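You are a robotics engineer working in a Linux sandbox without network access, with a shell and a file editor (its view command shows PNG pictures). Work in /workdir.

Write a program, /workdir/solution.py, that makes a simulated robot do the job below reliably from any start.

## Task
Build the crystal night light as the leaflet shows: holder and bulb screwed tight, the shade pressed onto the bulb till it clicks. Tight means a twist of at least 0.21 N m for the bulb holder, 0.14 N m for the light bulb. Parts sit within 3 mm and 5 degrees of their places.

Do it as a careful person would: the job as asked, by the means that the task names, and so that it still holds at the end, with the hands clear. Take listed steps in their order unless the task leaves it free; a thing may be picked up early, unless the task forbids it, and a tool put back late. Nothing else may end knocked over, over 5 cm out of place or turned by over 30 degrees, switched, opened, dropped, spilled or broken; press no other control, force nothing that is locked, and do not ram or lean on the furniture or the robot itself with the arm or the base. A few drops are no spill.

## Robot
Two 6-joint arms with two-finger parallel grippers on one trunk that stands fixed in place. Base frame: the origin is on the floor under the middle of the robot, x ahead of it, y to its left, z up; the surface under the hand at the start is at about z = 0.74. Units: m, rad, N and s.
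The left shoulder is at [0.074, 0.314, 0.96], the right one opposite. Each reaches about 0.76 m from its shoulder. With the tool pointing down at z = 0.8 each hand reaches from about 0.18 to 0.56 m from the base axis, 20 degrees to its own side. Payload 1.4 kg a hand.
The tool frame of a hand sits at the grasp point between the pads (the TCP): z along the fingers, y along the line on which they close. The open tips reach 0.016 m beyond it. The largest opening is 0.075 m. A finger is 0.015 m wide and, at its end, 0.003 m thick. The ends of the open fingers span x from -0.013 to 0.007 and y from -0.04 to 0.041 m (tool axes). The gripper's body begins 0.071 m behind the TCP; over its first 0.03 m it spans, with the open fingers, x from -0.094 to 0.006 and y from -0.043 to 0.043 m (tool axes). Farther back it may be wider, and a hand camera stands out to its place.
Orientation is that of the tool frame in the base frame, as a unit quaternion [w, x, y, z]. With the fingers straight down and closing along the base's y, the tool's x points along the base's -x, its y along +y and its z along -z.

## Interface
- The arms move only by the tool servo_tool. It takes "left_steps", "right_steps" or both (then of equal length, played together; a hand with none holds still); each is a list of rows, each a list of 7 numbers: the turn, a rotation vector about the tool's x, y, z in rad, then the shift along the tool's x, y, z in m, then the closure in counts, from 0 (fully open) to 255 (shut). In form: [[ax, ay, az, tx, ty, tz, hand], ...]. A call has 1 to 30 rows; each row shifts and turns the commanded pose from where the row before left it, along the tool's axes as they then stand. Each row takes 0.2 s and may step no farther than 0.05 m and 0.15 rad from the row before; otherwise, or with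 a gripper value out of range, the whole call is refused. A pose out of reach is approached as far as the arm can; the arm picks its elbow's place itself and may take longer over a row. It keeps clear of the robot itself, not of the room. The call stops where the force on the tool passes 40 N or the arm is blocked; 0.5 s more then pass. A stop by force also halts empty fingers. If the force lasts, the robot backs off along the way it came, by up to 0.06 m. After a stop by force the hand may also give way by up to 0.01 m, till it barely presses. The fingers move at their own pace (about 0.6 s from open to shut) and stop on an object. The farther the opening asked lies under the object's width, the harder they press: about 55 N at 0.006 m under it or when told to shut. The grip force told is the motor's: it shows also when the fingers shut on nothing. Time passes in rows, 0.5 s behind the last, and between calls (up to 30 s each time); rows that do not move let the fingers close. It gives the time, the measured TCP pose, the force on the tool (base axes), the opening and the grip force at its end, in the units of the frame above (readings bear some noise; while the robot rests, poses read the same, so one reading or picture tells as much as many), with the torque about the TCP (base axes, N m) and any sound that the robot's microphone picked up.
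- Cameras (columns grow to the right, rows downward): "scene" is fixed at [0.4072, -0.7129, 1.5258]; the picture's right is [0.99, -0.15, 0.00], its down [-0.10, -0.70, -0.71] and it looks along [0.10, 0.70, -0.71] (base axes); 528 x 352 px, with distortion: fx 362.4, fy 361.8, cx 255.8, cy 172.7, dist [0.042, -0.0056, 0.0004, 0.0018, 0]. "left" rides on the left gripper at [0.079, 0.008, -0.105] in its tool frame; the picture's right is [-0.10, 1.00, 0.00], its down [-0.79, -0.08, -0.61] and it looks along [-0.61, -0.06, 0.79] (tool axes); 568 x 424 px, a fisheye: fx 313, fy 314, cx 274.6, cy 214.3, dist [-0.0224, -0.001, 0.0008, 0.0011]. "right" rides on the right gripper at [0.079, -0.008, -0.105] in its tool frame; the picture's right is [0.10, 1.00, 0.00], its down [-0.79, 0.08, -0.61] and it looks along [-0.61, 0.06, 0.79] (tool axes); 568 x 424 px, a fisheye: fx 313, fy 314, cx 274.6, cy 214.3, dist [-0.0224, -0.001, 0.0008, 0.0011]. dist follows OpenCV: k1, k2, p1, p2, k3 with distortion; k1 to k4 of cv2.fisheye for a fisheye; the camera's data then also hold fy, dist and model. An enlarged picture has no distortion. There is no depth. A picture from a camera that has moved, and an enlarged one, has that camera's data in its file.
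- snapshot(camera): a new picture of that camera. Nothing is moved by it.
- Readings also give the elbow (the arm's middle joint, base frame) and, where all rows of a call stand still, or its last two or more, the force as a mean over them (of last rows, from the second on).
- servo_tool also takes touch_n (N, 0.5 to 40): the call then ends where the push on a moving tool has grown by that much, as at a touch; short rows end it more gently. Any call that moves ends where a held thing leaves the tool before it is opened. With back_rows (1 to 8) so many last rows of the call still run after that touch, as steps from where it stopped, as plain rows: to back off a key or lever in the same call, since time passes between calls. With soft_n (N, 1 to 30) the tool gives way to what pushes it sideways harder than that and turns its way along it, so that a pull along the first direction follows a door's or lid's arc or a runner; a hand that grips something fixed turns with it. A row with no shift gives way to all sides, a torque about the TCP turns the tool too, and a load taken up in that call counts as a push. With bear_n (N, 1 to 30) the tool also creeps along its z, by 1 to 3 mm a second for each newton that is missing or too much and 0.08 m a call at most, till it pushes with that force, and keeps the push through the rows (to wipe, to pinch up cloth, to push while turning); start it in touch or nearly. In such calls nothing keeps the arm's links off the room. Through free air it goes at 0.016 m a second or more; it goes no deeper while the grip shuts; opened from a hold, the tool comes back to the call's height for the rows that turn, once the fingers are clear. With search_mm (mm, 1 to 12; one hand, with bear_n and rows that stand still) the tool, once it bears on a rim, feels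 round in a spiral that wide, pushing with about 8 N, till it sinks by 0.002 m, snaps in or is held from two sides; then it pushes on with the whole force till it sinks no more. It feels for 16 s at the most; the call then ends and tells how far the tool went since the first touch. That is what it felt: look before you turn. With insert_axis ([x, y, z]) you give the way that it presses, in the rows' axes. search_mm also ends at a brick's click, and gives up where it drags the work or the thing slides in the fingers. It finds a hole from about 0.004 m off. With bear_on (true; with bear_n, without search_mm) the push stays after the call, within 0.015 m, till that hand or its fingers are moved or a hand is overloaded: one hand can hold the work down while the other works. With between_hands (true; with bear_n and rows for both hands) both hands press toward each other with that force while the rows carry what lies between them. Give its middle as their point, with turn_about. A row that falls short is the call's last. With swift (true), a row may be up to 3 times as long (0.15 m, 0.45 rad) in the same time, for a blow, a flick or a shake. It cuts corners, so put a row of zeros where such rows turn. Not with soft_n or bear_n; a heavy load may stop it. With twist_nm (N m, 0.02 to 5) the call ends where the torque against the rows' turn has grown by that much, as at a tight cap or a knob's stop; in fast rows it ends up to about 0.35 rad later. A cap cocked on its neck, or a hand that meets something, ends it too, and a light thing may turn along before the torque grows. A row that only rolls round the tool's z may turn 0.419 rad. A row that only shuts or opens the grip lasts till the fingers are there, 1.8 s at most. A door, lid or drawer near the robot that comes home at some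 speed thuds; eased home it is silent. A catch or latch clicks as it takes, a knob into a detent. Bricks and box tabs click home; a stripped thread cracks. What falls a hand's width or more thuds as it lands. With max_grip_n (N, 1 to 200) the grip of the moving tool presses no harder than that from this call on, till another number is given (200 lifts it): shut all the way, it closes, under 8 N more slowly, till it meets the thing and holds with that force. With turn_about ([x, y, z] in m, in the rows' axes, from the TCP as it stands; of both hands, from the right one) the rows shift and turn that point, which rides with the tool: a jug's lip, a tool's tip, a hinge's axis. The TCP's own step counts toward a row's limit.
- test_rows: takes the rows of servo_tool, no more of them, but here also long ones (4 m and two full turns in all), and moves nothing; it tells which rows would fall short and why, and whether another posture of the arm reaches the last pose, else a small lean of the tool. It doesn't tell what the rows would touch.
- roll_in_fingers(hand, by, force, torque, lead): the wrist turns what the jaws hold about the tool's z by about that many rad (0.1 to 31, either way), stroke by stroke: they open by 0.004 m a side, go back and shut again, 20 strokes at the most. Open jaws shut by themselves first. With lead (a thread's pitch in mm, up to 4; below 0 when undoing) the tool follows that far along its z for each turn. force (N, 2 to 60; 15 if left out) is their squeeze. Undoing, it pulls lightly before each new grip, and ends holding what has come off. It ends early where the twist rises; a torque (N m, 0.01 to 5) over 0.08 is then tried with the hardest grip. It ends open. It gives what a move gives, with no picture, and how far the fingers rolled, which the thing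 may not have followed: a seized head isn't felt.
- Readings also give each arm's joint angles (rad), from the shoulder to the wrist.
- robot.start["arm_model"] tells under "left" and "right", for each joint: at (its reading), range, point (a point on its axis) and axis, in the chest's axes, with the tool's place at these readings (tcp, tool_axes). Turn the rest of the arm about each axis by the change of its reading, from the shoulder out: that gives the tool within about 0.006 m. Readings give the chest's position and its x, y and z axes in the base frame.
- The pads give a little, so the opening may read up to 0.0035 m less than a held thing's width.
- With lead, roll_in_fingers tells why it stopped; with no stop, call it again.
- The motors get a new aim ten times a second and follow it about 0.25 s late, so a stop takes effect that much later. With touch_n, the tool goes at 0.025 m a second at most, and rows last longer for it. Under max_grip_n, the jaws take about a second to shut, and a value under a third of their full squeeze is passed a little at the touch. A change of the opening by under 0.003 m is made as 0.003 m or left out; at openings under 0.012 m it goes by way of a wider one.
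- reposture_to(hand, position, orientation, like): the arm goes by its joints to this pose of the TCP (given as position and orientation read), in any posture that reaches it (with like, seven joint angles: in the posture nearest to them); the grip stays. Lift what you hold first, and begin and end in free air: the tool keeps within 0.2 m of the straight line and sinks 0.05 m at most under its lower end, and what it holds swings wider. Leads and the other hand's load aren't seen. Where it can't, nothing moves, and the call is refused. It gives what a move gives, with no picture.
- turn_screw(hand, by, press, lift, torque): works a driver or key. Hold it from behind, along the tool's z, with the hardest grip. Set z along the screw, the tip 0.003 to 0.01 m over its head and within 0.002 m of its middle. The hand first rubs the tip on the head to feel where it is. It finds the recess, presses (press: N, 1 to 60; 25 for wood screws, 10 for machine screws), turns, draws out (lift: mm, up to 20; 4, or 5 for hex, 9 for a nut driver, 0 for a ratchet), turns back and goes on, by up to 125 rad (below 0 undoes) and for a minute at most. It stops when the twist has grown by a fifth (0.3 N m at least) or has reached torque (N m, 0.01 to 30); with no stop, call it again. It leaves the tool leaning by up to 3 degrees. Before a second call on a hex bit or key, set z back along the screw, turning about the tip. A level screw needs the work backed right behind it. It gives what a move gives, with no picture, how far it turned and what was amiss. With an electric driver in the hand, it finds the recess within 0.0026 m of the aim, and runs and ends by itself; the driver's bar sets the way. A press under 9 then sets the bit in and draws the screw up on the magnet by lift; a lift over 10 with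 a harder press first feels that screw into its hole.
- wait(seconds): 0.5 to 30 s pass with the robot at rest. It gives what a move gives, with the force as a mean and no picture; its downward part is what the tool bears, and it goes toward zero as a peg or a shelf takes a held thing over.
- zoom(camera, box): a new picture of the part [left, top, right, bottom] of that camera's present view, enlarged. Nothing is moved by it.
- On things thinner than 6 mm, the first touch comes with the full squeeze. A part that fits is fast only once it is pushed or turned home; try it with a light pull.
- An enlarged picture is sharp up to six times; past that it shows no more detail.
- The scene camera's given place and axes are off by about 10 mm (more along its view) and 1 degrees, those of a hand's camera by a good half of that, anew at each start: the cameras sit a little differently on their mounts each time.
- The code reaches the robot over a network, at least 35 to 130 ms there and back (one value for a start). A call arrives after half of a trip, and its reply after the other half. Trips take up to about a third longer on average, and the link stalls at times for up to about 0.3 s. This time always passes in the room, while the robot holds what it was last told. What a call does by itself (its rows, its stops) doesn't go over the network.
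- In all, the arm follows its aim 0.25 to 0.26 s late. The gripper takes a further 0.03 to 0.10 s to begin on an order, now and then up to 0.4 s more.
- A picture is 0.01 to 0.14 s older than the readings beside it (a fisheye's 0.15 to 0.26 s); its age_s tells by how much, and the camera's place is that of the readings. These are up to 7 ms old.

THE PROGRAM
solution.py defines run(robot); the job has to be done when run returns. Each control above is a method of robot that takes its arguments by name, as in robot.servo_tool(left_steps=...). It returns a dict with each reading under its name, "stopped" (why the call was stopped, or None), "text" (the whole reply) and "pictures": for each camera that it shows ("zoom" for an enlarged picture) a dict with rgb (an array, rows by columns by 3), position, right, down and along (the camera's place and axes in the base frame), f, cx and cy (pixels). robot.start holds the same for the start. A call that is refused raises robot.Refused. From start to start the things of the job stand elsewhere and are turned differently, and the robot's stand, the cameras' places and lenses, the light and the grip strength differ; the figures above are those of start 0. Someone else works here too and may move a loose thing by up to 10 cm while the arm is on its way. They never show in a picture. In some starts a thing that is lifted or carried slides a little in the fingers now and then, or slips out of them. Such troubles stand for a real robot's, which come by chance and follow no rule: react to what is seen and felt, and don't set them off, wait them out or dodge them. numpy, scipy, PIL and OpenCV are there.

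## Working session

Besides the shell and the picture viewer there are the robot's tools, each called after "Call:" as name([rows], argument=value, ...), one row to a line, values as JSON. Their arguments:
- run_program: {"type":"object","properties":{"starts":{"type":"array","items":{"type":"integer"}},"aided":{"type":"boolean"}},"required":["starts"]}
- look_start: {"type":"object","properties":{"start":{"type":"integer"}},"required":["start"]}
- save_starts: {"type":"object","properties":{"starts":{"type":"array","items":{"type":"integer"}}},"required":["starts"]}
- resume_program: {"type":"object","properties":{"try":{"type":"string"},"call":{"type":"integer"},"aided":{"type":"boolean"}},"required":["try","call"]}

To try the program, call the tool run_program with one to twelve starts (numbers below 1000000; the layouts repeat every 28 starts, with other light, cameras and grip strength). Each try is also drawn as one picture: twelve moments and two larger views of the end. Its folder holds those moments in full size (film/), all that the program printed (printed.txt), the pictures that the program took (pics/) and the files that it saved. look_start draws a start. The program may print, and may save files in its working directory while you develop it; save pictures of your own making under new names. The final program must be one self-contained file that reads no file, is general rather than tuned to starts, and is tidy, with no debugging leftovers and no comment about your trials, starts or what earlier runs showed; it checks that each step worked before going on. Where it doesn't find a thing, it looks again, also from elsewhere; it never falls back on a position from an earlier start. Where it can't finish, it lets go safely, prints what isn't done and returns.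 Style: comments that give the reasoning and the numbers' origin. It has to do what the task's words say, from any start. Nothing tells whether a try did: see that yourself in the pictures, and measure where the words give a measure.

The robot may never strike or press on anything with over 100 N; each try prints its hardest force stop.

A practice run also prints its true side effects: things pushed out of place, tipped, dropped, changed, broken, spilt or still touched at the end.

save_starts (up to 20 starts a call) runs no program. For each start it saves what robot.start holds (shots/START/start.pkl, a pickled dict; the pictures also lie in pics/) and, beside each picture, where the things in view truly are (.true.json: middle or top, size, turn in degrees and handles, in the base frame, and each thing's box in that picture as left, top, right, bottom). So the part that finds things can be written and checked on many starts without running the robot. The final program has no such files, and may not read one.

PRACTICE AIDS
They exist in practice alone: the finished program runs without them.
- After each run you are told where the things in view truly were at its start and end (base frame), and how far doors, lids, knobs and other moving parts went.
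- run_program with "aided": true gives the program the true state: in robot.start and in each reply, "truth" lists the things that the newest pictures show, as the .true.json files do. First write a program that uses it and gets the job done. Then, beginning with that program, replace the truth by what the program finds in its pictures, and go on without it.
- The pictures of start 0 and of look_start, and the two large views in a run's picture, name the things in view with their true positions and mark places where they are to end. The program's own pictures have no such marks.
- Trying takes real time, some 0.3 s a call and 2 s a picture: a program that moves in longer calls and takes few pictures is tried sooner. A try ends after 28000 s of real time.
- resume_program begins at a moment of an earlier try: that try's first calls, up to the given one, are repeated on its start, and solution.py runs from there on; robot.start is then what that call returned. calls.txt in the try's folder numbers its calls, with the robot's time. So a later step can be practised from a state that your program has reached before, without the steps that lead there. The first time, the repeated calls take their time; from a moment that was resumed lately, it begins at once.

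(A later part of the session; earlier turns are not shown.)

```bash
cd /workdir && cat src/i_build.py
```

```text
# ----------------------------------------------------------------------------------------------
# Placing the foot and stacking the parts on its rod
# ----------------------------------------------------------------------------------------------
def pivot_needed(hold, depth):
    """How far the hand has to lean over so that a rod that deep through the part misses the gripper."""
    for by in np.arange(0, 60, 1) * DEG:
        rod = hold.centre + np.linspace(0, depth, 30)[:, None] * pivoted(hold, by).axis
        if np.min(np.linalg.norm(rod[:, None] - BODY[:, :3], axis=2) - BODY[:, 3]) > 0.015:
            return by
    return by


class Builder(Hands):
    def __init__(self, robot):
        super().__init__(robot)
        self.missed = []  # headings from which the next part has not gone on

    def leeway(self, spots):
        """The room that the foot would have at those places: to the boards and the table's edge, and to the parts."""
        edges = [b.outside(spots) for b in self.room.boards] + [spots[..., 0] - self.room.front]
        parts = [np.linalg.norm(flat(spots - t.centre), axis=-1) - (s.radius if s is SHADE else s.reach)
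                 for s, t in self.room.things.items() if s not in self.lamp]
        return np.min(edges, 0) - FOOT.radius, np.min(parts + [1 + 0 * edges[0]], 0) - FOOT.radius

    def site_cost(self, spots):
        """How badly a place suits the lamp, about 1 for each centimetre.

        From the arms' kinematics: the shade can be pressed with 25 N up to 0.42 m from a first joint,
        the right hand turns far enough up to 0.5 m, and the left gets over the rod up to 0.55 m.
        """
        left, right = self.left.span(spots), self.right.span(spots)
        edges, parts = self.leeway(spots)
        return (100 * (over_by(np.minimum(left, right), 0.42) + over_by(right, 0.5) + over_by(left, 0.55)
                       + over_by(0.34, np.minimum(left, right)) + over_by(0.3, spots[..., 0]) + over_by(0.015, edges))
                + 40 * (over_by(right, 0.42) + over_by(left, 0.5) + over_by(0.04, parts)) + 300 * over_by(0.0, edges))

    def plan_drag(self, site):
        """An arm, a hold on the rod and a heading with which the foot can be drawn to that site."""
        foot, plans = self.room.things[FOOT], []
        top = HEIGHTS[self.lamp[-1]] + self.lamp[-1].top if self.lamp[1:] else 0
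        stops = np.linspace(foot.centre, site, 6)
        # Held higher than 0.1 m, the foot would tip before it slides.
        for arm, height, lean, aside in product((self.right, self.left), (0.07, 0.085, 0.1), (64, 70), range(-60, 61, 15)):
            hold, yaw = hold_at(foot, lean * DEG, height, SEATS[0]), arm.heading(stops[3]) + aside * DEG
            p, rot = upright(hold, stops, yaw)
            q = arm.cal.joints(np.r_[[p[0] - 0.05 * unit(flat(rot[:, 2])) + 0.02 * UP], p, [p[-1] - 0.04 * unit(flat(rot[:, 2]))]], rot)
            if height > top + 0.02 and joint_room(q).min() > 0.12:
                gap = arm.clearance(q, 0.05, self.lamp).min()
                if gap > 0.01:
                    cost = 30 * height + 150 * over_by(0.025, gap) + 3 * over_by(0.4, joint_room(q).min()) + abs(aside) / 100
                    plans.append((cost, arm, hold, yaw))
        return min(plans, key=lambda plan: plan[0])[1:] if plans else None

    def plan_site(self):
        """A better site that the foot can be drawn to in a straight line, and how; None if there is none."""
        here = self.room.things[FOOT].centre
        x, y = np.meshgrid(np.arange(0.26, 0.52, 0.01), np.arange(-0.24, 0.24, 0.01))
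        sites = np.c_[x.ravel(), y.ravel(), [here[2]] * x.size]
        edges, parts = self.leeway(np.linspace(here, sites, 16))
        clear = (edges.min(0) >= min(0.006, edges[0, 0] - 0.001)) & (parts.min(0) >= min(0.012, parts[0, 0] - 0.001))
        cost = np.where(clear, self.site_cost(sites) + 4 * np.linalg.norm(sites - here, axis=1), np.inf)
        for n in np.argsort(cost)[:40:3]:
            if cost[n] < self.site_cost(here) - 1.5:
                plan = self.plan_drag(sites[n])
                if plan:
                    return (sites[n],) + plan
        return None

    def view_lamp(self, arm):
        """Finds the foot anew from near."""
        foot = self.room.things[FOOT]
        if next(self.close_looks(arm, foot, FROM_ABOVE[3:]), None):
            self.measure(arm, foot, 0.02, 0.45)

    def place_foot(self):
        """Draws the foot by its rod to where both arms can work on the lamp, unless it stands there."""
        for _ in range(3):
            for shape in LOOKS:  # the hand sweeps low over the table, so nothing may lie there unknown
                if not self.knows(shape):
                    self.locate(shape)
            plan = self.plan_site()
            if not plan:
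                return
            site, arm, hold, yaw = plan
            foot, height = hold.thing, (SEATS[0] - hold.centre) @ hold.axis
            self.say("=== drag", arm.side, foot.centre * 1000, site * 1000, height, lean_of(hold.axis) / DEG, self.site_cost(foot.centre), self.site_cost(site))
            arm.other.park()
            self.view_lamp(arm)
            p, rot = upright(hold, foot.centre, yaw)
            back = -unit(flat(rot[:, 2]))
            arm.closure = closure_for(0.05)
            arm.travel(arm.reach(p + 0.05 * back + 0.02 * UP, rot), rest=2)
            view = self.close_up(arm, SHAFT, foot.centre + (height + 0.01) * UP, 0.015)
            fit = self.match(view, SHAFT, foot.centre + (height + 0.01) * UP, [UP], 0.012, 0.02)
            self.show(view, [fit], "shaft", (fit.centre - foot.centre) * 1000)
            if fit.score < 0.6:
                raise Lost(FOOT)
            arm.line(*upright(hold, foot.centre, yaw), 0.015)
            arm.grip(0, 40)
            self.say("  rod gripped", arm.opening)
            if abs(arm.opening - 0.009) > 0.0035:
                raise Lost(FOOT)
            # The soft arm trails by a centimetre or two under the foot's friction, so it aims that far ahead.
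            ahead = np.zeros(3)
            for stop in list(np.linspace(foot.centre, site, 2 + int(norm(site - foot.centre) / 0.04))[1:]) + [site]:
                arm.line(*upright(hold, stop + ahead, yaw), 0.01)
                p, rot = arm.pose()
                self.shift_lamp(p + rot @ SEATS[0])
                ahead += np.clip(0.8 * flat(stop - foot.centre), -0.015, 0.015)
                self.say("  dragged", (p + rot @ SEATS[0] - stop - height * UP) * 1000, ahead * 1000)
                self.truth(FOOT)
            arm.relax()
            arm.grip(0.05)
            arm.back_off(0.04 * back + 0.01 * UP)
            self.view_lamp(arm)
            self.truth(FOOT)

    def way_down(self, hold):
        """The cost of taking a part down the rod in that hold, the best heading for it, and how far
        over its seat it must be let go so that the hand stays clear of what lies around."""
        arm, shape, foot = self.left, hold.thing.shape, self.room.things[FOOT].centre
        if abs(lean_of(hold.axis) - np.mean(GRIPS[shape].leans)) > np.ptp(GRIPS[shape].leans) / 2 + 0.1:
            return np.inf, 0, 0
        late = pivoted(hold, pivot_needed(hold, ROD_TOP - HEIGHTS[shape]))
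        gaps, best = np.array([0.002, 0.012, 0.022, 0.035, 0.06]), (np.inf, 0, 0)
        for yaw in arm.heading(foot) + np.arange(-70, 71, 10) * DEG:
            top = arm.cal.joints(*upright(hold, foot + (ROD_TOP + 0.025 - shape.bottom) * UP, yaw))
            p, rot = upright(late, foot + HEIGHTS[shape] * UP, yaw)
            p = p + gaps[:, None] * UP
            q = arm.cal.joints(np.array([p, p - (shape.radius + 0.022) * unit(flat(rot[:, 2])) + 0.012 * UP]), rot)
            room = min(joint_room(top), joint_room(q).min())
            if room > 0.06:
                clear = arm.clearance(q, GRIPS[shape].opening, self.lamp + [shape], load=False).min(0)
                cost = np.where(clear > 0.005, 40 * gaps + 50 * over_by(0.02, clear), np.inf)
                cost += 4 * over_by(0.35, room) + 0.5 * abs(yaw - arm.heading(foot)) + abs(lean_of(hold.axis) - 42 * DEG)
                cost += sum(abs(yaw - failed) < 25 * DEG for failed in self.missed)  # from elsewhere the rod may show better
                best = min(best, (cost.min(), yaw, gaps[cost.argmin()]))
        return best

    def thread(self):
        """Slips the part in the left hand over the rod and guides it down to its seat."""
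        arm, hold = self.left, self.left.held
        shape = hold.thing.shape
        cost, yaw, gap = self.way_down(hold)
        self.say("way", cost, (yaw - arm.heading(self.room.things[FOOT].centre)) / DEG, gap)
        if not np.isfinite(cost):
            raise Trouble("the %s sits badly in the fingers" % shape.name)
        tip = np.r_[self.room.things[FOOT].centre[:2], self.rod_tip[2]]
        self.missed.append(yaw)

        def over(height):
            """The pose that holds the part's lower end at that height over the rod's tip."""
            return upright(hold, tip + (height - shape.bottom) * UP, yaw)

        arm.travel(arm.reach(*over(0.025)), rest=2)
        for height, doubt, level in ((0.012, 0.014, 0.0015), (0.009, 0.003, 0.0008)):
            self.check_hold(arm, min(doubt, 0.005))
            tip = self.find_rod(arm, tip, doubt)
            if doubt > 0.01:
                arm.line(*over(0.014), 0.012)
            n = arm.nudges
            self.say("  step", height, arm.poise(*over(0), hold.end(), height, level), arm.nudges - n, (arm.pose()[0] + arm.pose()[1] @ hold.end() - tip) * 1000)
        miss = arm.sink(*over(-0.011), hold.end())
        self.say("  down", miss * 1000)
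        self.truth(shape, FOOT)
        # A part that has missed the tip slides off it, holds the hand back or gives way in the fingers.
        if norm(miss[:2]) > 0.005 or over_by(miss[2], 0) + self.check_hold(arm, 0.003) > 0.006:
            arm.back_off(0.035 * UP, 0.012)
            raise Trouble("the %s has not gone onto the rod" % shape.name)
        self.rod_tip, self.missed = tip, []
        seat = HEIGHTS[shape] + gap - ROD_TOP + shape.bottom
        try:
            by = pivot_needed(hold, ROD_TOP - HEIGHTS[shape])
            if by:
                # With a light grip the hand can lean over, while the rod keeps the part upright.
                height = max(seat, shape.bottom - 0.05)
                arm.line(*over(height), 0.008)
                arm.grip(0, 6)
                hold.axis = pivoted(hold, by).axis
                arm.line(*over(height), 0.02, hold.centre, swing_step=0.05)
                self.say("  pivot", by / DEG, (arm.pose()[0] - over(height)[0]) * 1000, arm.opening)
            arm.line(*over(seat), 0.012)
            self.say("  seat", (arm.pose()[0] - over(seat)[0]) * 1000, arm.opening)
        finally:
            arm.held = None
            hold.thing.centre, hold.thing.axis, hold.thing.score = tip + (HEIGHTS[shape] - ROD_TOP) * UP, UP, 0
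            arm.grip(GRIPS[shape].opening)
            arm.back_off(0.012 * UP - (shape.radius + 0.022) * unit(flat(arm.pose()[1][:, 2])))
        self.truth(shape, FOOT)
        if not self.seen_on_lamp(arm, shape):
            raise Lost(shape)

    def seen_on_lamp(self, arm, shape, raised=0.0):
        """Tells whether a part that was last at the lamp sits on it, about raised (m) over its final
        height.  If so, it counts as part of the lamp from now on."""
        foot, thing = self.room.things[FOOT].centre, self.room.things.get(shape)
        if not thing or norm(flat(thing.centre - foot)) > 0.03:
            return False
        place = np.r_[foot[:2], TABLE + HEIGHTS[shape] + raised]
        for _ in chain([None] * bool(arm.sees(place)), self.close_looks(arm, Thing(shape, place, UP), FROM_THE_SIDE)):
            view = self.close_up(arm, shape, place, 0.012)
            fit = self.match(view, shape, place, [UP], 0.012, 0.03)
            self.show(view, [fit], "on lamp", (fit.centre - place) * 1000)
            # So far over the table the calibration leaves heights unsure by up to a centimetre.
            if fit.score > 0.55 and fit.shown > 0.35 and abs(fit.centre[2] - place[2]) < 0.011 and norm(flat(fit.centre - place)) < 0.014:
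                self.room.things[shape] = Thing(shape, fit.centre, UP)
                self.lamp.append(shape)
                self.shift_lamp(fit.centre)
                return True
        return False

    def stack(self, shape):
        """Puts the next part on the rod."""
        if not self.knows(FOOT):
            self.locate(FOOT)
        if self.knows(shape) or not self.seen_on_lamp(self.left, shape):
            if not self.left.held:
                self.place_foot()
            self.fetch(self.left, shape, lambda hold: self.way_down(hold)[0])
            self.right.park()
            self.thread()
```

```bash
cd /workdir && cat src/ga_map.py
```

```text
# ----------------------------------------------------------------------------------------------
# The table seen from above: where each part may be, the boards and the table's edge
# ----------------------------------------------------------------------------------------------
CELL = 0.002
GRID = np.stack(np.meshgrid(np.arange(0.15, 0.8, CELL), np.arange(-0.68, 0.68, CELL), [0.0], indexing="ij"), -1)[:, :, 0]


class Looks:
    """How a part shows from above: its radius there and its middle's usual height (m); its colour against the table's, as the
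    logarithms of brightness, red over blue and excess of green; how far each of these may be off
    (twice what different light makes of them); the mix of them in which it stands out, and by how
    much at least; and the tilts (degrees) at which it can rest, on the level or over a board's edge."""

    def __init__(self, size, height, colour, bounds, mix, contrast, tilts):
        self.size, self.height, self.colour, self.bounds = size, height, np.array(colour), np.array(bounds)
        self.mix, self.contrast, self.tilts = np.array(mix, np.float32), contrast, tilts


WARM, DARK, BRIGHT = (0, 1, 3), (-1, 0, 0), (1, 1, 0)
LOOKS = {  # large things first, since a small one's likeness can be found in them
    SHADE: Looks(0.062, 0.055, (-1.0, 0.41, 0.08), (0.7, 0.25, 0.07), WARM, 0.2, (0, 6, 104)),
    FOOT: Looks(0.052, 0.0, (-1.0, 0.54, 0.04), (0.6, 0.25, 0.04), WARM, 0.25, (0,)),
    DISH: Looks(0.034, 0.018, (-1.0, 1.05, 0.26), (0.9, 0.7, 0.18), WARM, 0.5, (0, 18, 150)),
    BULB: Looks(0.022, 0.022, (0.15, 0.05, -0.01), (0.3, 0.17, 0.03), BRIGHT, 0.08, (70,)),
    HOLDER: Looks(0.02, 0.021, (-1.55, 0.03, 0.0), (0.7, 0.28, 0.035), DARK, 0.35, (0, 90, 180)),
    COLLAR: Looks(0.017, 0.012, (-1.1, 0.56, 0.04), (0.7, 0.22, 0.04), WARM, 0.3, (0, 22, 90, 180)),
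    SLEEVE: Looks(0.017, 0.022, (-0.8, 0.46, -0.02), (0.8, 0.24, 0.03), WARM, 0.15, (0, 90)),
    BEAD: Looks(0.012, 0.012, (-0.9, 0.85, 0.22), (0.8, 0.45, 0.12), WARM, 0.5, (0, 40, 90)),
    LARGE_BALL: Looks(0.023, 0.026, (-0.45, 0.11, 0.045), (0.6, 0.22, 0.03), WARM, 0.07, (0,)),
    SMALL_BALL: Looks(0.019, 0.022, (-0.45, 0.11, 0.045), (0.6, 0.22, 0.03), WARM, 0.07, (0,)),
}
# The boards' pegs and socket block, which hold nothing: (ahead, left, width, height) from the middle, mm.
STUDS = {"left": [(-75, 70, 9, 10), (-75, -70, 9, 10), (-51, 0, 9, 10), (54, 70, 9, 10), (54, -70, 9, 10), (69, 0, 9, 10)],
         "right": [(-75, 61, 31, 14), (-75, -51, 9, 10)]}
BOARD_HALF = (0.13, 0.12, BOARD / 2)


def top_view(view, height):
    """The picture's colours laid on the level plane at that height; NaN where it isn't seen."""
    points = GRID + height * UP
    u = view.project(points)
    seen = view.usable(u) & ~view.covered(points) & (unit(view.eye - points)[..., 2] > 0.42)
    seen = cv2.erode(seen.astype(np.uint8), np.ones((7, 7))) > 0
    r, g, b = cv2.split(np.log(cv2.remap(cv2.GaussianBlur(view.rgb, (0, 0), 0.8), u.astype(np.float32), None, cv2.INTER_LINEAR) + 4))
    colours = np.dstack([(r + g + b) / 3, r - b, g - (r + b) / 2])
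    # The bare table is the brightest wide surface.
    middle = colours[seen & (np.abs(GRID[..., 0] - 0.42) < 0.2) & (np.abs(GRID[..., 1]) < 0.55)]
    colours -= np.median(middle[middle[:, 0] > np.quantile(middle[:, 0], 0.7)], 0)
    return np.where(seen[..., None], colours, np.nan)


def blanked(top, view, height, things):
    """A top view with those things painted over in the table's colour."""
    mask = np.zeros(view.free.shape, np.uint8)
    for thing in things:
        cv2.fillConvexPoly(mask, cv2.convexHull(np.round(view.project(thing.hull())).astype(np.int32)), 1)
    hidden = cv2.remap(cv2.dilate(mask, np.ones((3, 3))), view.project(GRID + height * UP).astype(np.float32), None, cv2.INTER_NEAREST)
    return top * (hidden == 0)[..., None]


def smoothed(image, width):
    """Local mean that leaves out NaN; NaN where too little is known."""
    known = np.isfinite(image).astype(np.float32)
    weight = cv2.GaussianBlur(known, (0, 0), width / CELL)
    return np.where(weight > 0.7, cv2.GaussianBlur(np.nan_to_num(image), (0, 0), width / CELL) / (weight + 1e-6), np.nan)


def blobs(shape, top):
    """Places where something of a part's size and colour stands out from all round it, best first."""
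    looks = LOOKS[shape]
    signal = top @ looks.mix
    inside, width = np.nan_to_num(smoothed(signal, 0.5 * looks.size), nan=-9), int(looks.size / CELL) * 2 + 1
    inside[GRID[..., 0] < 0.18] = -9  # the robot's own beam reaches 0.171 m ahead
    found = []
    for i, k in np.argwhere((inside == cv2.dilate(inside, np.ones((width, width)))) & (inside > -9)):
        near = np.s_[max(i - width, 0):i + width, max(k - width, 0):k + width]
        out = np.linalg.norm(GRID[near] - GRID[i, k], axis=2) / looks.size + 0 * signal[near]
        disc, ring = out < 0.9, (out > 1.3) & (out < 1.7)
        if ring.sum() > 20:
            # The part may fill only half the disc, and a neighbour a quarter of the ring.
            colour = np.median(top[near][disc & (signal[near] >= np.median(signal[near][disc]))], 0)
            off = np.abs(colour - looks.colour) / looks.bounds
            if off.max() < 1 and colour @ looks.mix - np.quantile(signal[near][ring], 0.75) > looks.contrast:
                found.append((norm(off), GRID[i, k] + (TABLE + looks.height) * UP))
    return [place for _, place in sorted(found, key=lambda f: f[0])]


def merged(tops):
    """The median of several top views."""
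    count = np.isfinite(tops).sum(0, keepdims=True)
    return np.take_along_axis(np.sort(tops, 0), count // 2 * (count > 1), 0)[0]


def find_board(top, side):
    """The board on that side: the rectangle that is most clearly darker and bluer just inside its rim."""
    blue = np.nan_to_num(np.clip(-top[..., 1] - 0.4 * top[..., 0], 0.08, 0.26) - 0.17)
    mine = (np.abs(GRID[..., 1] * MIRROR[side][1] - 0.28) < 0.2) & (np.abs(GRID[..., 0] - 0.44) < 0.18)
    patch = np.stack(np.meshgrid(*[np.arange(-100, 101) * CELL] * 2, [0.0], indexing="ij"), -1)[:, :, 0]

    def best(yaw):
        out = Box([0, 0, 0], BOARD_HALF, turn(UP * yaw)).outside(patch)
        stamp = (np.clip(-out / CELL, -1, 1) * np.exp(-(out / 0.02) ** 2)).astype(np.float32)
        score = cv2.filter2D(blue, -1, stamp, borderType=cv2.BORDER_CONSTANT) * mine
        return score.max(), score.argmax(), yaw

    rough = max(best(yaw) for yaw in np.arange(-44, 45, 4) * DEG)[2]
    _, cell, yaw = max(best(rough + more) for more in np.arange(-3, 3.1, 0.5) * DEG)
    return Box(GRID.reshape(-1, 3)[cell] + (TABLE + BOARD / 2) * UP, BOARD_HALF, turn(UP * yaw))


def front_edge(top):
    """How far ahead the table begins; before it lies the floor, which is dark and brown."""
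    light = (top[..., 0] - top[..., 1])[:, np.abs(GRID[0, :, 1]) < 0.5]
    floor = (light < -0.75).sum(1) >= (light > -0.75).sum(1)
    return GRID[np.argmin(floor), 0, 0]


def find_leaflet(views):
    """The leaflet, as a box with a centimetre to spare.  It is an A3 sheet that leans back by 28 degrees,
    ruled into four by three panels, with a big circle in the last."""
    lean = turn([0, 28 * DEG, 0])
    _, side, slope = lean.T
    lines = np.array([(y * side + z * slope, side) for y in np.linspace(-0.19, 0.19, 8) for z in (0.003, 0.094, 0.182, 0.268)]
                     + [(y * side + z * slope, slope) for y in np.linspace(-0.206, 0.206, 5) for z in np.linspace(0.03, 0.25, 6)]
                     + [((0.035 * np.cos(a) - 0.152) * side + (0.035 * np.sin(a) + 0.046) * slope, np.cos(a) * slope - np.sin(a) * side)
                        for a in np.arange(12) * 30 * DEG])
    places = np.stack(np.meshgrid(np.arange(0.5, 0.82, 0.008), np.arange(-0.3, 0.3, 0.008), [TABLE]), -1).reshape(-1, 1, 3)

    def best(yaw):
        points, ways = np.moveaxis(lines @ turn(UP * yaw).T, 1, 0)
        score = sum(view.agreement(places + points, ways, 2, 2.0) for view in views)
        return score.max(), score.argmax(), yaw

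    _, n, yaw = max(best(yaw) for yaw in np.arange(-27, 28, 3) * DEG)
    axes = turn(UP * yaw) @ lean
    return Box(places[n, 0] + axes @ [0.04, 0, 0.149], [0.05, 0.22, 0.159], axes)


# ----------------------------------------------------------------------------------------------
# Finding things
# ----------------------------------------------------------------------------------------------
# Places to look from, for the left hand: x, y, z of the TCP, heading and lean (degrees).  They are
# over the rod's tip, cover the table's half, and turn each joint both ways for the calibration.
LOOKOUTS = [(0.26, 0.3, 0.99, 0, 0), (0.42, 0.3, 0.98, 0, 5), (0.38, 0.25, 0.98, 70, 0), (0.36, 0.38, 0.98, -80, 0),
            (0.32, 0.15, 1.0, -45, 12), (0.3, 0.42, 0.98, 25, 5), (0.46, 0.2, 0.99, -10, 20)]
OWN = {"left": [FOOT] + STACK, "right": [FOOT, HOLDER, BULB, SHADE]}  # what lies in front of each arm
# More places for a thing that has got away: far ahead, far out, close to the robot and in the middle.
OUTPOSTS = [(0.5, 0.4, 0.98, 15, 20), (0.32, 0.47, 0.98, 55, 25), (0.24, 0.12, 1.0, -70, 5), (0.42, 0.05, 1.01, -35, 25)]
# Leans and headings aside (degrees) for a close look from above and from the side.
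FROM_ABOVE = [(10, 0), (5, -70), (5, 70), (25, 0), (25, -50), (25, 50), (40, 0), (45, -70), (45, 70), (45, -35), (45, 35), (55, 0)]
FROM_THE_SIDE = [(50, 0), (50, -40), (50, 40), (60, 0)]


class Finder(Eyes):
    def __init__(self, robot):
        super().__init__(robot)
        self.views = {}  # each arm's pictures from its lookouts

    def knows(self, shape):
        return shape in self.room.things and self.room.things[shape].score > 0

    def identify(self, view, shape, centre, doubt, step):
        """The best fit of a part near that place, whichever way it rests."""
        if shape is FOOT:  # it carries along what is on its rod
            view.screens = [Thing(s, centre + HEIGHTS[s] * UP, UP) for s in self.lamp[1:]]
        return self.match(view, shape, centre, tilted(LOOKS[shape].tilts, step), doubt, 0.05 if shape is FOOT else 0.2)

    def in_the_open(self, point, eye, things):
        """Whether a point is neither in nor behind one of those things, the leaflet with its drawings or a wall."""
        sight = np.linspace(point, eye, 80)
        return all(t.distance(sight).min() > 0 for t in things + self.room.walls)

    def confirm(self, arm, rough, least, doubt):
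        """Enlarges what may be a part.  If it fits with more than that score, and its size in the picture puts
        it within doubt (m) of the table, the part is taken to be there; gives that fit, or None."""
        shape, things = rough.shape, self.room.things
        view = arm.zoom(rough.centre, 1.3 * shape.size + 0.006)
        fit = self.identify(view, shape, rough.centre, 0.005 + 0.15 * shape.size, 15)
        thing = Thing(shape, fit.centre, UP if shape is FOOT else fit.axis, fit.score)
        thing.mark = Mark(*self.room.rest_height(thing))
        self.show(view, [fit], "new", fit.centre * 1000, angle(fit.axis, UP) / DEG, (fit.centre[2] - thing.mark.height) * 1000, rough.score, least)
        if fit.score < least or abs(fit.centre[2] - thing.mark.height) > doubt:
            return None
        if shape in things:
            arm.cal.forget(things[shape].mark)
        things[shape] = thing
        arm.cal.note(view, fit, thing.mark)
        if shape is FOOT:
            self.shift_lamp(fit.centre)
        return fit

    def scan(self, arm, shapes, doubt):
        """Takes a picture and looks in it for those parts in turn, each within doubt (m) of its place if it has one."""
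        view, height = arm.snapshot(), TABLE + 0.02
        top = top_view(view, height)
        taken = [t for s, t in self.placed().items() if s not in shapes and not (s in self.lamp and FOOT in shapes)]
        for shape in shapes:
            known = self.room.things[shape] if self.knows(shape) else None
            wide, shown, near, others = 0.008 + 0.45 * shape.size, 0.4 if shape is FOOT and self.lamp[1:] else 0.7, [], []
            for place in blobs(shape, blanked(top, view, height, taken)):
                if norm(place - view.eye) < 0.55 and self.in_the_open(place + 0.015 * UP, view.eye, taken):
                    (near if known and norm(flat(known.centre - place)) < doubt + shape.radius / 2 else others).append(place)
            fits = [self.match(view, shape, place, [known.axis], wide) for place in near]
            best = max((f for f in fits if f.score > 0.5 and f.shown > shown), key=lambda f: f.score, default=None)
            if best:
                arm.cal.note(view, best, known.mark)
                sight = best.centre - view.eye
                known.centre = view.eye + sight * (known.centre[2] - view.eye[2]) / sight[2]
            fits = [self.identify(view, shape, place, wide, 30) for place in others[:5] if not best or known.score < 0.68]
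            for rough in sorted((f for f in fits if f.score > 0.42 and f.shown > shown), key=lambda f: -f.score)[:2]:
                # Likenesses fit with up to 0.57, the parts themselves with 0.6 to 0.9.  One elsewhere has to
                # fit better than the first, unless that is gone and may have been moved there.
                moved = known and not best and norm(known.centre - rough.centre) < 0.13
                fit = self.confirm(arm, rough, 0.6 if moved else known.score + 0.03 if known else 0.48 if shape is FOOT else 0.56, doubt)
                if fit:
                    known, best = self.room.things[shape], fit
            view.screens = []
            if best:
                taken.append(Thing(shape, best.centre, best.axis))
        self.show(view, [Fit(t.shape, t.centre, t.axis) for t in taken], "scan", quiet=True)
        return view

    def comb(self, arm, shape, point):
        """Looks for a part's outline all round a point, since its colour doesn't stand out on or against another."""
        others = [t for s, t in self.placed().items() if not (s in self.lamp and shape is FOOT)]
        for x, y in sorted(product((-1, 0, 1), repeat=2), key=np.linalg.norm):
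            place = np.r_[point[:2] + 0.08 * np.array([x, y]), TABLE + LOOKS[shape].height]
            if arm.sees(place, 0.45) and not self.knows(shape):
                view = arm.zoom(place, shape.size + 0.045)
                view.screens = [t for t in others if norm(flat(t.centre - place)) < 0.2]
                rough = self.identify(view, shape, place, 0.045, 25)
                self.show(view, [rough], "comb", rough.centre * 1000)
                if rough.score > 0.5 and rough.shown > 0.5 and self.in_the_open(rough.centre + 0.003 * UP, view.eye, others):
                    self.confirm(arm, rough, 0.6, 0.03)

    def visit(self, arm, p, rot):
        """Takes the hand to a pose to look from, if it can go there with room to spare."""
        q = arm.cal.joints(p, rot)
        if joint_room(q) < 0.04 or arm.clearance(q) < 0.025:
            return False
        try:
            arm.travel(q, rest=2)
        except NoWay:
            return False
        return True

    def lookouts(self, arm, places, point=None):
        """Takes the hand to each of those lookouts in turn; given a point, to those that face it first."""
        mirror = MIRROR[arm.side]
        poses = [(np.array(place[:3]) * mirror, attitude(place[3] * DEG * mirror[1], place[4] * DEG)) for place in places]
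        if point is not None:
            poses.sort(key=lambda pose: angle(pose[1].T @ (point - pose[0]) - arm.cal.eye, CLEAR_SIGHT))
        return (pose for pose in poses if self.visit(arm, *pose))

    def close_looks(self, arm, thing, ways):
        """Takes the camera near to a thing, in each of those ways in turn."""
        for lean, aside in ways:
            rot = attitude(arm.heading(thing.centre) + aside * DEG, lean * DEG)
            if self.visit(arm, thing.centre - rot @ (arm.cal.eye + (0.16 + 2 * thing.shape.size) * CLEAR_SIGHT), rot):
                yield lean, aside

    def calibrate(self, arm):
        places = arm.cal.solve()
        for thing in self.room.things.values():
            thing.centre = places.get(thing.mark, thing.centre)

    def survey(self, arm):
        """Calibrates the arm and maps its half of the table."""
        views = []
        for _ in self.lookouts(arm, LOOKOUTS):
            if not arm.cal.tips:
                arm.grip(WIDEST)
                self.find_fingertips(arm)
                arm.grip(0)  # shut fingers hide less
                self.calibrate(arm)
            # Errors of 6 degrees misplace a thing by 5 cm at first.
            views.append(self.scan(arm, [s for s in LOOKS if s in OWN[arm.side]], 0.05 if len(views) < 3 else 0.025))
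            self.calibrate(arm)
        if not arm.cal.tips or len(arm.cal.sightings) < 6:
            raise Trouble("the %s camera has seen too little to guide its hand" % arm.side)
        for view in views:
            (view.eye, view.axes), view.tool = arm.cal.camera(view.q), arm.cal.tool(view.q)
        top = merged([top_view(view, TABLE + BOARD / 2) for view in views])
        self.room.add_board(find_board(top, arm.side), STUDS[arm.side])
        self.room.front = max(self.room.front, front_edge(top))
        for shape in self.room.things.keys() & OWN[arm.side]:
            thing = self.room.things[shape]
            thing.mark.height, thing.mark.doubt = self.room.rest_height(thing)
        self.calibrate(arm)
        self.views[arm.side] = views

    def map_table(self):
        """Surveys both halves of the table, and notes what the hands must keep off."""
        for arm in (self.right, self.left):
            if arm.side not in self.views:
                if self.views:
                    arm.other.park()
                self.survey(arm)
        leaflet = find_leaflet(self.views["right"] + self.views["left"])
        self.say("leaflet", leaflet.centre * 1000, np.arctan2(*leaflet.axes[1::-1, 0]) / DEG)
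        # The table stands against a wall on the left, which leaves room for the board and the parts round it.
        wall = max(0.58, self.room.boards[1].centre[1] + 0.27)
        self.room.walls += [leaflet, Box([0.4, wall + 0.1, 1], [1, 0.1, 1])]
        for thing in self.room.things.values():
            if leaflet.distance(thing.centre) < -0.005:  # one of its drawings
                thing.score = 0

    def owner(self, shape):
        return self.left if shape in OWN["left"] else self.right

    def neighbours(self, point):
        """The parts that lie loose round a point, the large ones first."""
        held = [arm.held.thing.shape for arm in (self.left, self.right) if arm.held]
        return [s for s in LOOKS if self.knows(s) and s not in held and (s not in self.lamp or not self.lamp[1:])
                and norm(flat(self.room.things[s].centre - point)) < 0.25]

    def locate(self, shape):
        """Searches the table for a thing whose place isn't known, beginning where it was last."""
        owner, last = self.owner(shape), self.room.things.get(shape)
        point = last and np.r_[last.centre[:2], TABLE]
        self.say("LOCATE", shape.name)
        for arm in (owner, owner.other):
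            arm.other.park()
            arm.closure = 255
            for n, _ in enumerate(self.lookouts(arm, LOOKOUTS + OUTPOSTS, point)):
                # A part that has fallen may have pushed others aside.
                self.scan(arm, (self.neighbours(point) if last and shape is not FOOT else []) + [shape], 0.025)
                if last and n in (1, 2, 3):
                    self.comb(arm, shape, point)
                if self.knows(shape):
                    self.truth(shape)
                    return
        raise Trouble("the %s can't be found" % shape.name)

    def look_round(self, arm, centre):
        """Checks from above that the loose things round a point have stayed put."""
        arm.other.park()
        arm.closure = 255
        if next(self.lookouts(arm, LOOKOUTS, centre), None):
            self.scan(arm, self.neighbours(centre), 0.025)

    def sightings(self, arm, thing):
        """Looks at a part from near, from up to seven sides; gives each picture with the part's fit in it."""
        seen = 0
        for _ in self.close_looks(arm, thing, FROM_ABOVE):
            view = self.close_up(arm, thing.shape, thing.centre, 0.016)
            fit = self.identify(view, thing.shape, thing.centre, 0.016, 5)
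            self.show(view, [fit], "inspect", (fit.centre - thing.centre) * 1000, angle(fit.axis, UP) / DEG, angle(fit.axis, thing.axis) / DEG)
            if fit.score > 0.5:
                thing.centre, seen = fit.centre, seen + 1
                yield view, fit
            if not seen:
                raise Lost(thing.shape)
            if seen == 7:
                return

    def inspect_ball(self, arm, ball):
        """Looks at a ball till one direction for its bore beats all that are 20 degrees or more from it."""
        axes, total = np.array(tilted(np.arange(0, 91, 2), 2)), 0
        for view, fit in self.sightings(arm, ball):
            total = total + bore_scores(view, fit, axes)
            ball.axis = axes[total.argmax()]
            self.say("  margin", total.max() - total[np.abs(axes @ ball.axis) < np.cos(20 * DEG)].max(), angle(ball.axis, UP) / DEG)
            if total.max() - total[np.abs(axes @ ball.axis) < np.cos(20 * DEG)].max() > 0.15:
                break
        if angle(ball.axis, UP) < 9 * DEG:  # so near to upright it would sink onto its flat
            ball.axis = UP

    def inspect(self, arm, thing):
        """Looks at a part till it is plain which way its axis points, and which end is which."""
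        shape, looks = thing.shape, []

        def margin(axis):
            """By how much the fits with that axis beat the others, over all looks."""
            total = 0
            for fits in looks:
                along = np.array([f.axis @ axis for f in fits])
                same = (np.abs(along) if GRIPS[shape].either_end else along) > np.cos(20 * DEG)
                scores = np.array([f.score for f in fits])
                total += max(scores[same], default=scores.min()) - max(scores[~same], default=0.45)
            return total

        for view, fit in self.sightings(arm, thing):
            looks.append([fit, self.match(view, shape, fit.centre, [-fit.axis], 0.004)])
            thing.axis = max(chain(*looks), key=lambda f: margin(f.axis) + 0.01 * f.score).axis
            self.say("  margin", margin(thing.axis), [round(f.score, 2) for f in looks[-1]], angle(thing.axis, UP) / DEG)
            if margin(thing.axis) > 0.08 and (thing.axis[2] > -0.5 or len(looks) > 2):  # upside down is unlikely
                break
        if GRIPS[shape].either_end and thing.axis[2] < 0:
            thing.axis = -thing.axis
        if angle(thing.axis, UP) < 4 * DEG:  # as near as it can be told, it stands flat
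            thing.axis = UP
```

```bash
cd /workdir && cut -c1-200 runs/044_start153/log.txt | grep -n -E "=== drag|TROUBLE|LOCATE|STEP|SET ASIDE|dragged" | head -70; cat src/l_job.py; cat src/x2.py
```

```text
1:0 ##### STEP 0 call 0 cpu 0
31:68 ##### STEP 1 call 76 cpu 31
32:68 === drag left [446.  128.1 739.6] [320.   80.  739.6] 0.1 64 14.16 2.506
36:92   dragged [ 6.8  4.7 -1.3] [-5.5 -3.8  0. ]
38:94   dragged [-2.6 -1.4 -1.8] [-3.4 -2.7  0. ]
40:96   dragged [ 0.5  2.5 -1.5] [-3.8 -4.6  0. ]
42:97   dragged [-1.5 -2.7 -2.3] [-2.6 -2.5  0. ]
44:99   dragged [-1.6 -1.4 -2.4] [-1.4 -1.4  0. ]
48:106 === drag left [305.5  88.5 739.6] [300.   60.  739.6] 0.07 64 3.439 1.497
52:115   dragged [ 0.3  3.2 -1.2] [-0.2 -2.6  0. ]
54:117   dragged [ 0.  -1.8 -0.6] [-0.3 -1.1  0. ]
84:176 ##### STEP 2 call 158 cpu 37
111:229 ##### STEP 3 call 203 cpu 42
117:241 TROUBLE the brass bead is not where it was
118:241 LOCATE brass bead
126:254 TROUBLE the brass bead is not where it was
127:260 LOCATE brass bead
135:271 TROUBLE the brass bead is not where it was
136:271 LOCATE brass bead
165:317 ##### STEP 4 call 288 cpu 62
192:370 ##### STEP 5 call 334 cpu 67
222:424 ##### STEP 6 call 382 cpu 72
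252:474 ##### STEP 7 call 426 cpu 79
356:769 ##### STEP 8 call 555 cpu 89
418:929 TROUBLE the night light foot is not where it was
419:940 LOCATE night light foot
464:1068 ##### STEP 9 call 731 cpu 102
477:1093 TROUBLE the lamp can't be seen from the side
478:1093 TROUBLE the lamp can't be seen from the side
479:1093 SET ASIDE small lampshade
491:1118 TROUBLE the lamp can't be seen from the side
492:1118 TROUBLE the lamp can't be seen from the side
493:1118 SET ASIDE small lampshade
505:1145 TROUBLE the lamp can't be seen from the side
506:1145 TROUBLE the lamp can't be seen from the side
507:1145 SET ASIDE small lampshade
519:1176 TROUBLE the lamp can't be seen from the side
520:1176 SET ASIDE small lampshade
# ----------------------------------------------------------------------------------------------
# The whole job
# ----------------------------------------------------------------------------------------------
class Job(Shader):
    def recover(self, trouble):
        """After a step has gone wrong: a lost thing's place is given up, and the hands back off, empty ones opened."""
        if isinstance(trouble, Lost) and trouble.shape in self.room.things:
            self.room.things[trouble.shape].score = 0
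        self.release_lamp()
        for arm in (self.left, self.right):
            if arm.clearance(arm.q) < 0.015:
                arm.relax()
                if not arm.held:
                    arm.grip(min(WIDEST, arm.opening + 0.02))
                arm.back_off(0.04 * UP if arm.held else 0.01 * UP - 0.025 * arm.pose()[1][:, 2], 0.012)

    def attempt(self, step, *arguments):
        """Runs a step till it has worked; gives None, or what went wrong in the end."""
        trouble = None
        for n in range(7):
            try:
                if trouble:
                    last, trouble = trouble, None
                    self.recover(last)
                    if n == 4 or n % 2 == 0 and not isinstance(last, Lost):  # it may be the hold that is at fault
                        self.empty_hands()
                step(*arguments)
                return None
            except (Trouble, self.robot.Refused) as error:
                self.say("TROUBLE", error)
                trouble = error
        return trouble

    def empty_hands(self):
        for arm in (self.left, self.right):
            if arm.held:
                self.set_aside(arm)

    def clear_hands(self):
        self.recover(None)
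        self.empty_hands()
        for arm in (self.left, self.right):
            arm.park()

    def build(self):
        steps = [("find the parts", self.map_table)]
        steps += [("put the %s on the rod" % shape.name, self.stack, shape) for shape in STACK]
        steps += [("screw the %s tight" % shape.name, self.screw_in, shape) for shape in THREADS]
        steps += [("press the shade on", self.fit_shade)]
        for n, (_, *step) in enumerate(steps):
            self.checkpoint(n)
            trouble = self.attempt(*step)
            if trouble:
                print("Stopped, because %s. Not done: %s." % (trouble, "; ".join(name for name, *_ in steps[n:])))
                break
        trouble = self.attempt(self.clear_hands)
        if trouble:
            print("The hands are not clear, because %s." % trouble)


# ---- development harness ----
import pickle,time,traceback,io
np.set_printoptions(precision=1,suppress=True,linewidth=200)
F=open('log.txt','w');DATA=open('data.pkl','wb');MOVES=[];COUNT=[0,0]
SH={s.name:s for s in LOOKS}
def fmt(w): return '%.4g'%w if isinstance(w,(float,np.floating)) else str(w)
class Counted:
    def __init__(s,r): s.r=r;s.start=r.start;s.Refused=r.Refused;s.last=r.start;s.seen={};s.drop=None
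    def __getattr__(s,k):
        f=getattr(s.r,k)
        def g(**a):
            COUNT[0]+=1
            if k=='servo_tool' and s.drop is not None:
                key=[x for x in a if x.endswith('_steps')][0];side=key[:-6];rows=a[key]
                if s.drop<len(rows):
                    n,s.drop=s.drop,None;w=closure_for(s.last[side+'_gripper_width']+.007)
                    r=f(**{key:rows[:n]+[x[:6]+[w] for x in (rows[n:]+[[0.0]*7]*2)[:2]]});print('  FORCED DROP at',r[side+'_position'],file=F,flush=True)
                    r=f(**{key:[[0.0]*6+[255]]});r=s.r.reposture_to(hand=side,position=list(r[side+'_position']),orientation=list(r[side+'_orientation']),like=list(r[side+'_joint angles']))
                    r['stopped']='the held thing left the tool';s.last=r;return r
                s.drop-=len(rows)
            r=f(**a)
            if 'time' in r: s.last=r
            if r.get('truth'): s.seen=r['truth']
            return r
        return g
class P(pickle.Pickler):
    def persistent_id(s,o): return o.name if isinstance(o,Shape) else 'robot' if isinstance(o,Counted) else 'big' if isinstance(o,np.ndarray) and o.size>50000 else None
class Dev(Job):
    first=0
    def say(s,*w): print('%.0f'%s.robot.last['time'],*map(fmt,w),file=F,flush=True)
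    def truth(s,*shapes):
        T=[t for t in s.robot.seen if SH.get(t['name']) in shapes]
        if T: s.say('   TRUTH',*['%s %s t%d y%d;'%(t['name'][-6:],np.round(np.array(t['centre'])*1000).astype(int),t['tilt'],t['yaw']) for t in T])
    def show(s,v,fits,*w,quiet=False):
        n=COUNT[1];COUNT[1]+=1;quiet or s.say('#%d'%n,*[f.shape.name[-6:]+' %.2f/%.2f'%(f.score,f.shown) for f in fits[:3]],*w)
        im=np.clip(v.rgb,0,255).astype(np.uint8).copy()
        pickle.dump((n,w[0] if w else '',cv2.imencode('.jpg',im,[1,97])[1],dict(f=v.f,c=v.c,k=v.k,eye=v.eye,axes=v.axes,q=v.q,tool=v.tool,opening=v.opening,screens=[(t.shape.name,t.centre,t.axis) for t in v.screens]),[(f.shape.name,f.centre,f.axis,f.score) for f in fits]),DATA);DATA.flush()
        for f,col in zip(fits,[(255,0,0),(0,255,0),(0,255,255),(255,0,255)]*9):
            for p in v.lines(f.shape,f.centre,f.axis,7/v.scale(f.centre))[3]:
                if np.abs(p).max()<5000: cv2.circle(im,tuple(int(x) for x in np.round(p*16)),14,col,-1,cv2.LINE_AA,4)
        cv2.putText(im,'%d %s %s'%(n,w[0] if w else '',' '.join('%.2f'%f.score for f in fits[:3])),(5,24),0,.8,(255,255,0),2,cv2.LINE_AA)
        cv2.imwrite('d%03d.jpg'%n,im[...,::-1],[1,80])
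    def peek(s,arm,tag,c=None,r=.06): s.show(arm.snapshot() if c is None else arm.zoom(c,r),[],tag)
    def checkpoint(s,n):
        s.say('##### STEP',n,'call',COUNT[0],'cpu %.0f'%time.process_time())
        try:
            with open('state%s.pkl'%n,'wb') as f: P(f).dump({k:v for k,v in s.__dict__.items()})
        except Exception as e: s.say('PICKLE',e)
    def attempt(s,step,*a):
        s.skip=getattr(s,'skip',0)-1
        return None if s.skip>=0 else super().attempt(step,*a)
    def restore(s,path,skip=0):
        robot=s.robot
        class U(pickle.Unpickler):
            def persistent_load(u,k): return robot if k=='robot' else SH.get(k)
            def find_class(u,m,k): return globals()[k] if k in globals() and 'numpy' not in m else super().find_class(m,k)
        s.__dict__.update(U(open('/workdir/runs/'+path+'.pkl','rb')).load());s.skip=skip;r=robot.start
        for a in (s.left,s.right):
            k=a.side+'_';q=a.q;a.read(robot.reposture_to(hand=a.side,position=list(r[k+'position']),orientation=list(r[k+'orientation']),like=list(r[k+'joint angles'])));a.command=np.delete(r[k+'joint angles'],2);s.say('resync',(a.q-q)*1000)
_send=Arm.send
def send(s,commands,rest=1,**o):
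    q0,c0=s.q,s.command
    try: ok=False;ok=_send(s,commands,rest,**o)
    finally:
        MOVES.append(dict(side=s.side,t=s.reply['time'],q0=q0,c0=c0,q=s.q,c=s.command,n=len(commands),rest=rest,ok=ok,held=s.held is not None,F=s.reply[s.side+'_contact_force'],T=s.reply[s.side+'_torque']))
        if not ok and 'twist' not in str(s.reply['stopped']): print('  STOP',s.reply['stopped'] or [k+':'+str(v)[:200] for k,v in s.reply.items() if 'reach' in k],file=F,flush=True)
        if s.reply.get('heard'): print('  HEARD',s.reply['heard'],file=F,flush=True)
    return ok
Arm.send=send
import sys as _sys,types as _types
def _register():
    _m=_types.ModuleType('devsol');_sys.modules['devsol']=_m
    for _k,_v in list(globals().items()):
        if isinstance(_v,type) and _v.__module__==__name__: _v.__module__='devsol';setattr(_m,_k,_v)
def run(robot):
    _register()
    if 'left' not in robot.start.get('pictures',{}): robot.start['pictures']={k:robot.snapshot(camera=k)['pictures'][k] for k in ('left','right')}
    j=Dev(Counted(robot))
    try: experiment(j)
    except Exception: print(traceback.format_exc()[-1800:],file=F,flush=True);print('CRASH')
    j.say('END',[s.name[-6:] for s in j.lamp],'cpu %.0f'%time.process_time())
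    pickle.dump(MOVES,open('moves.pkl','wb'))
```

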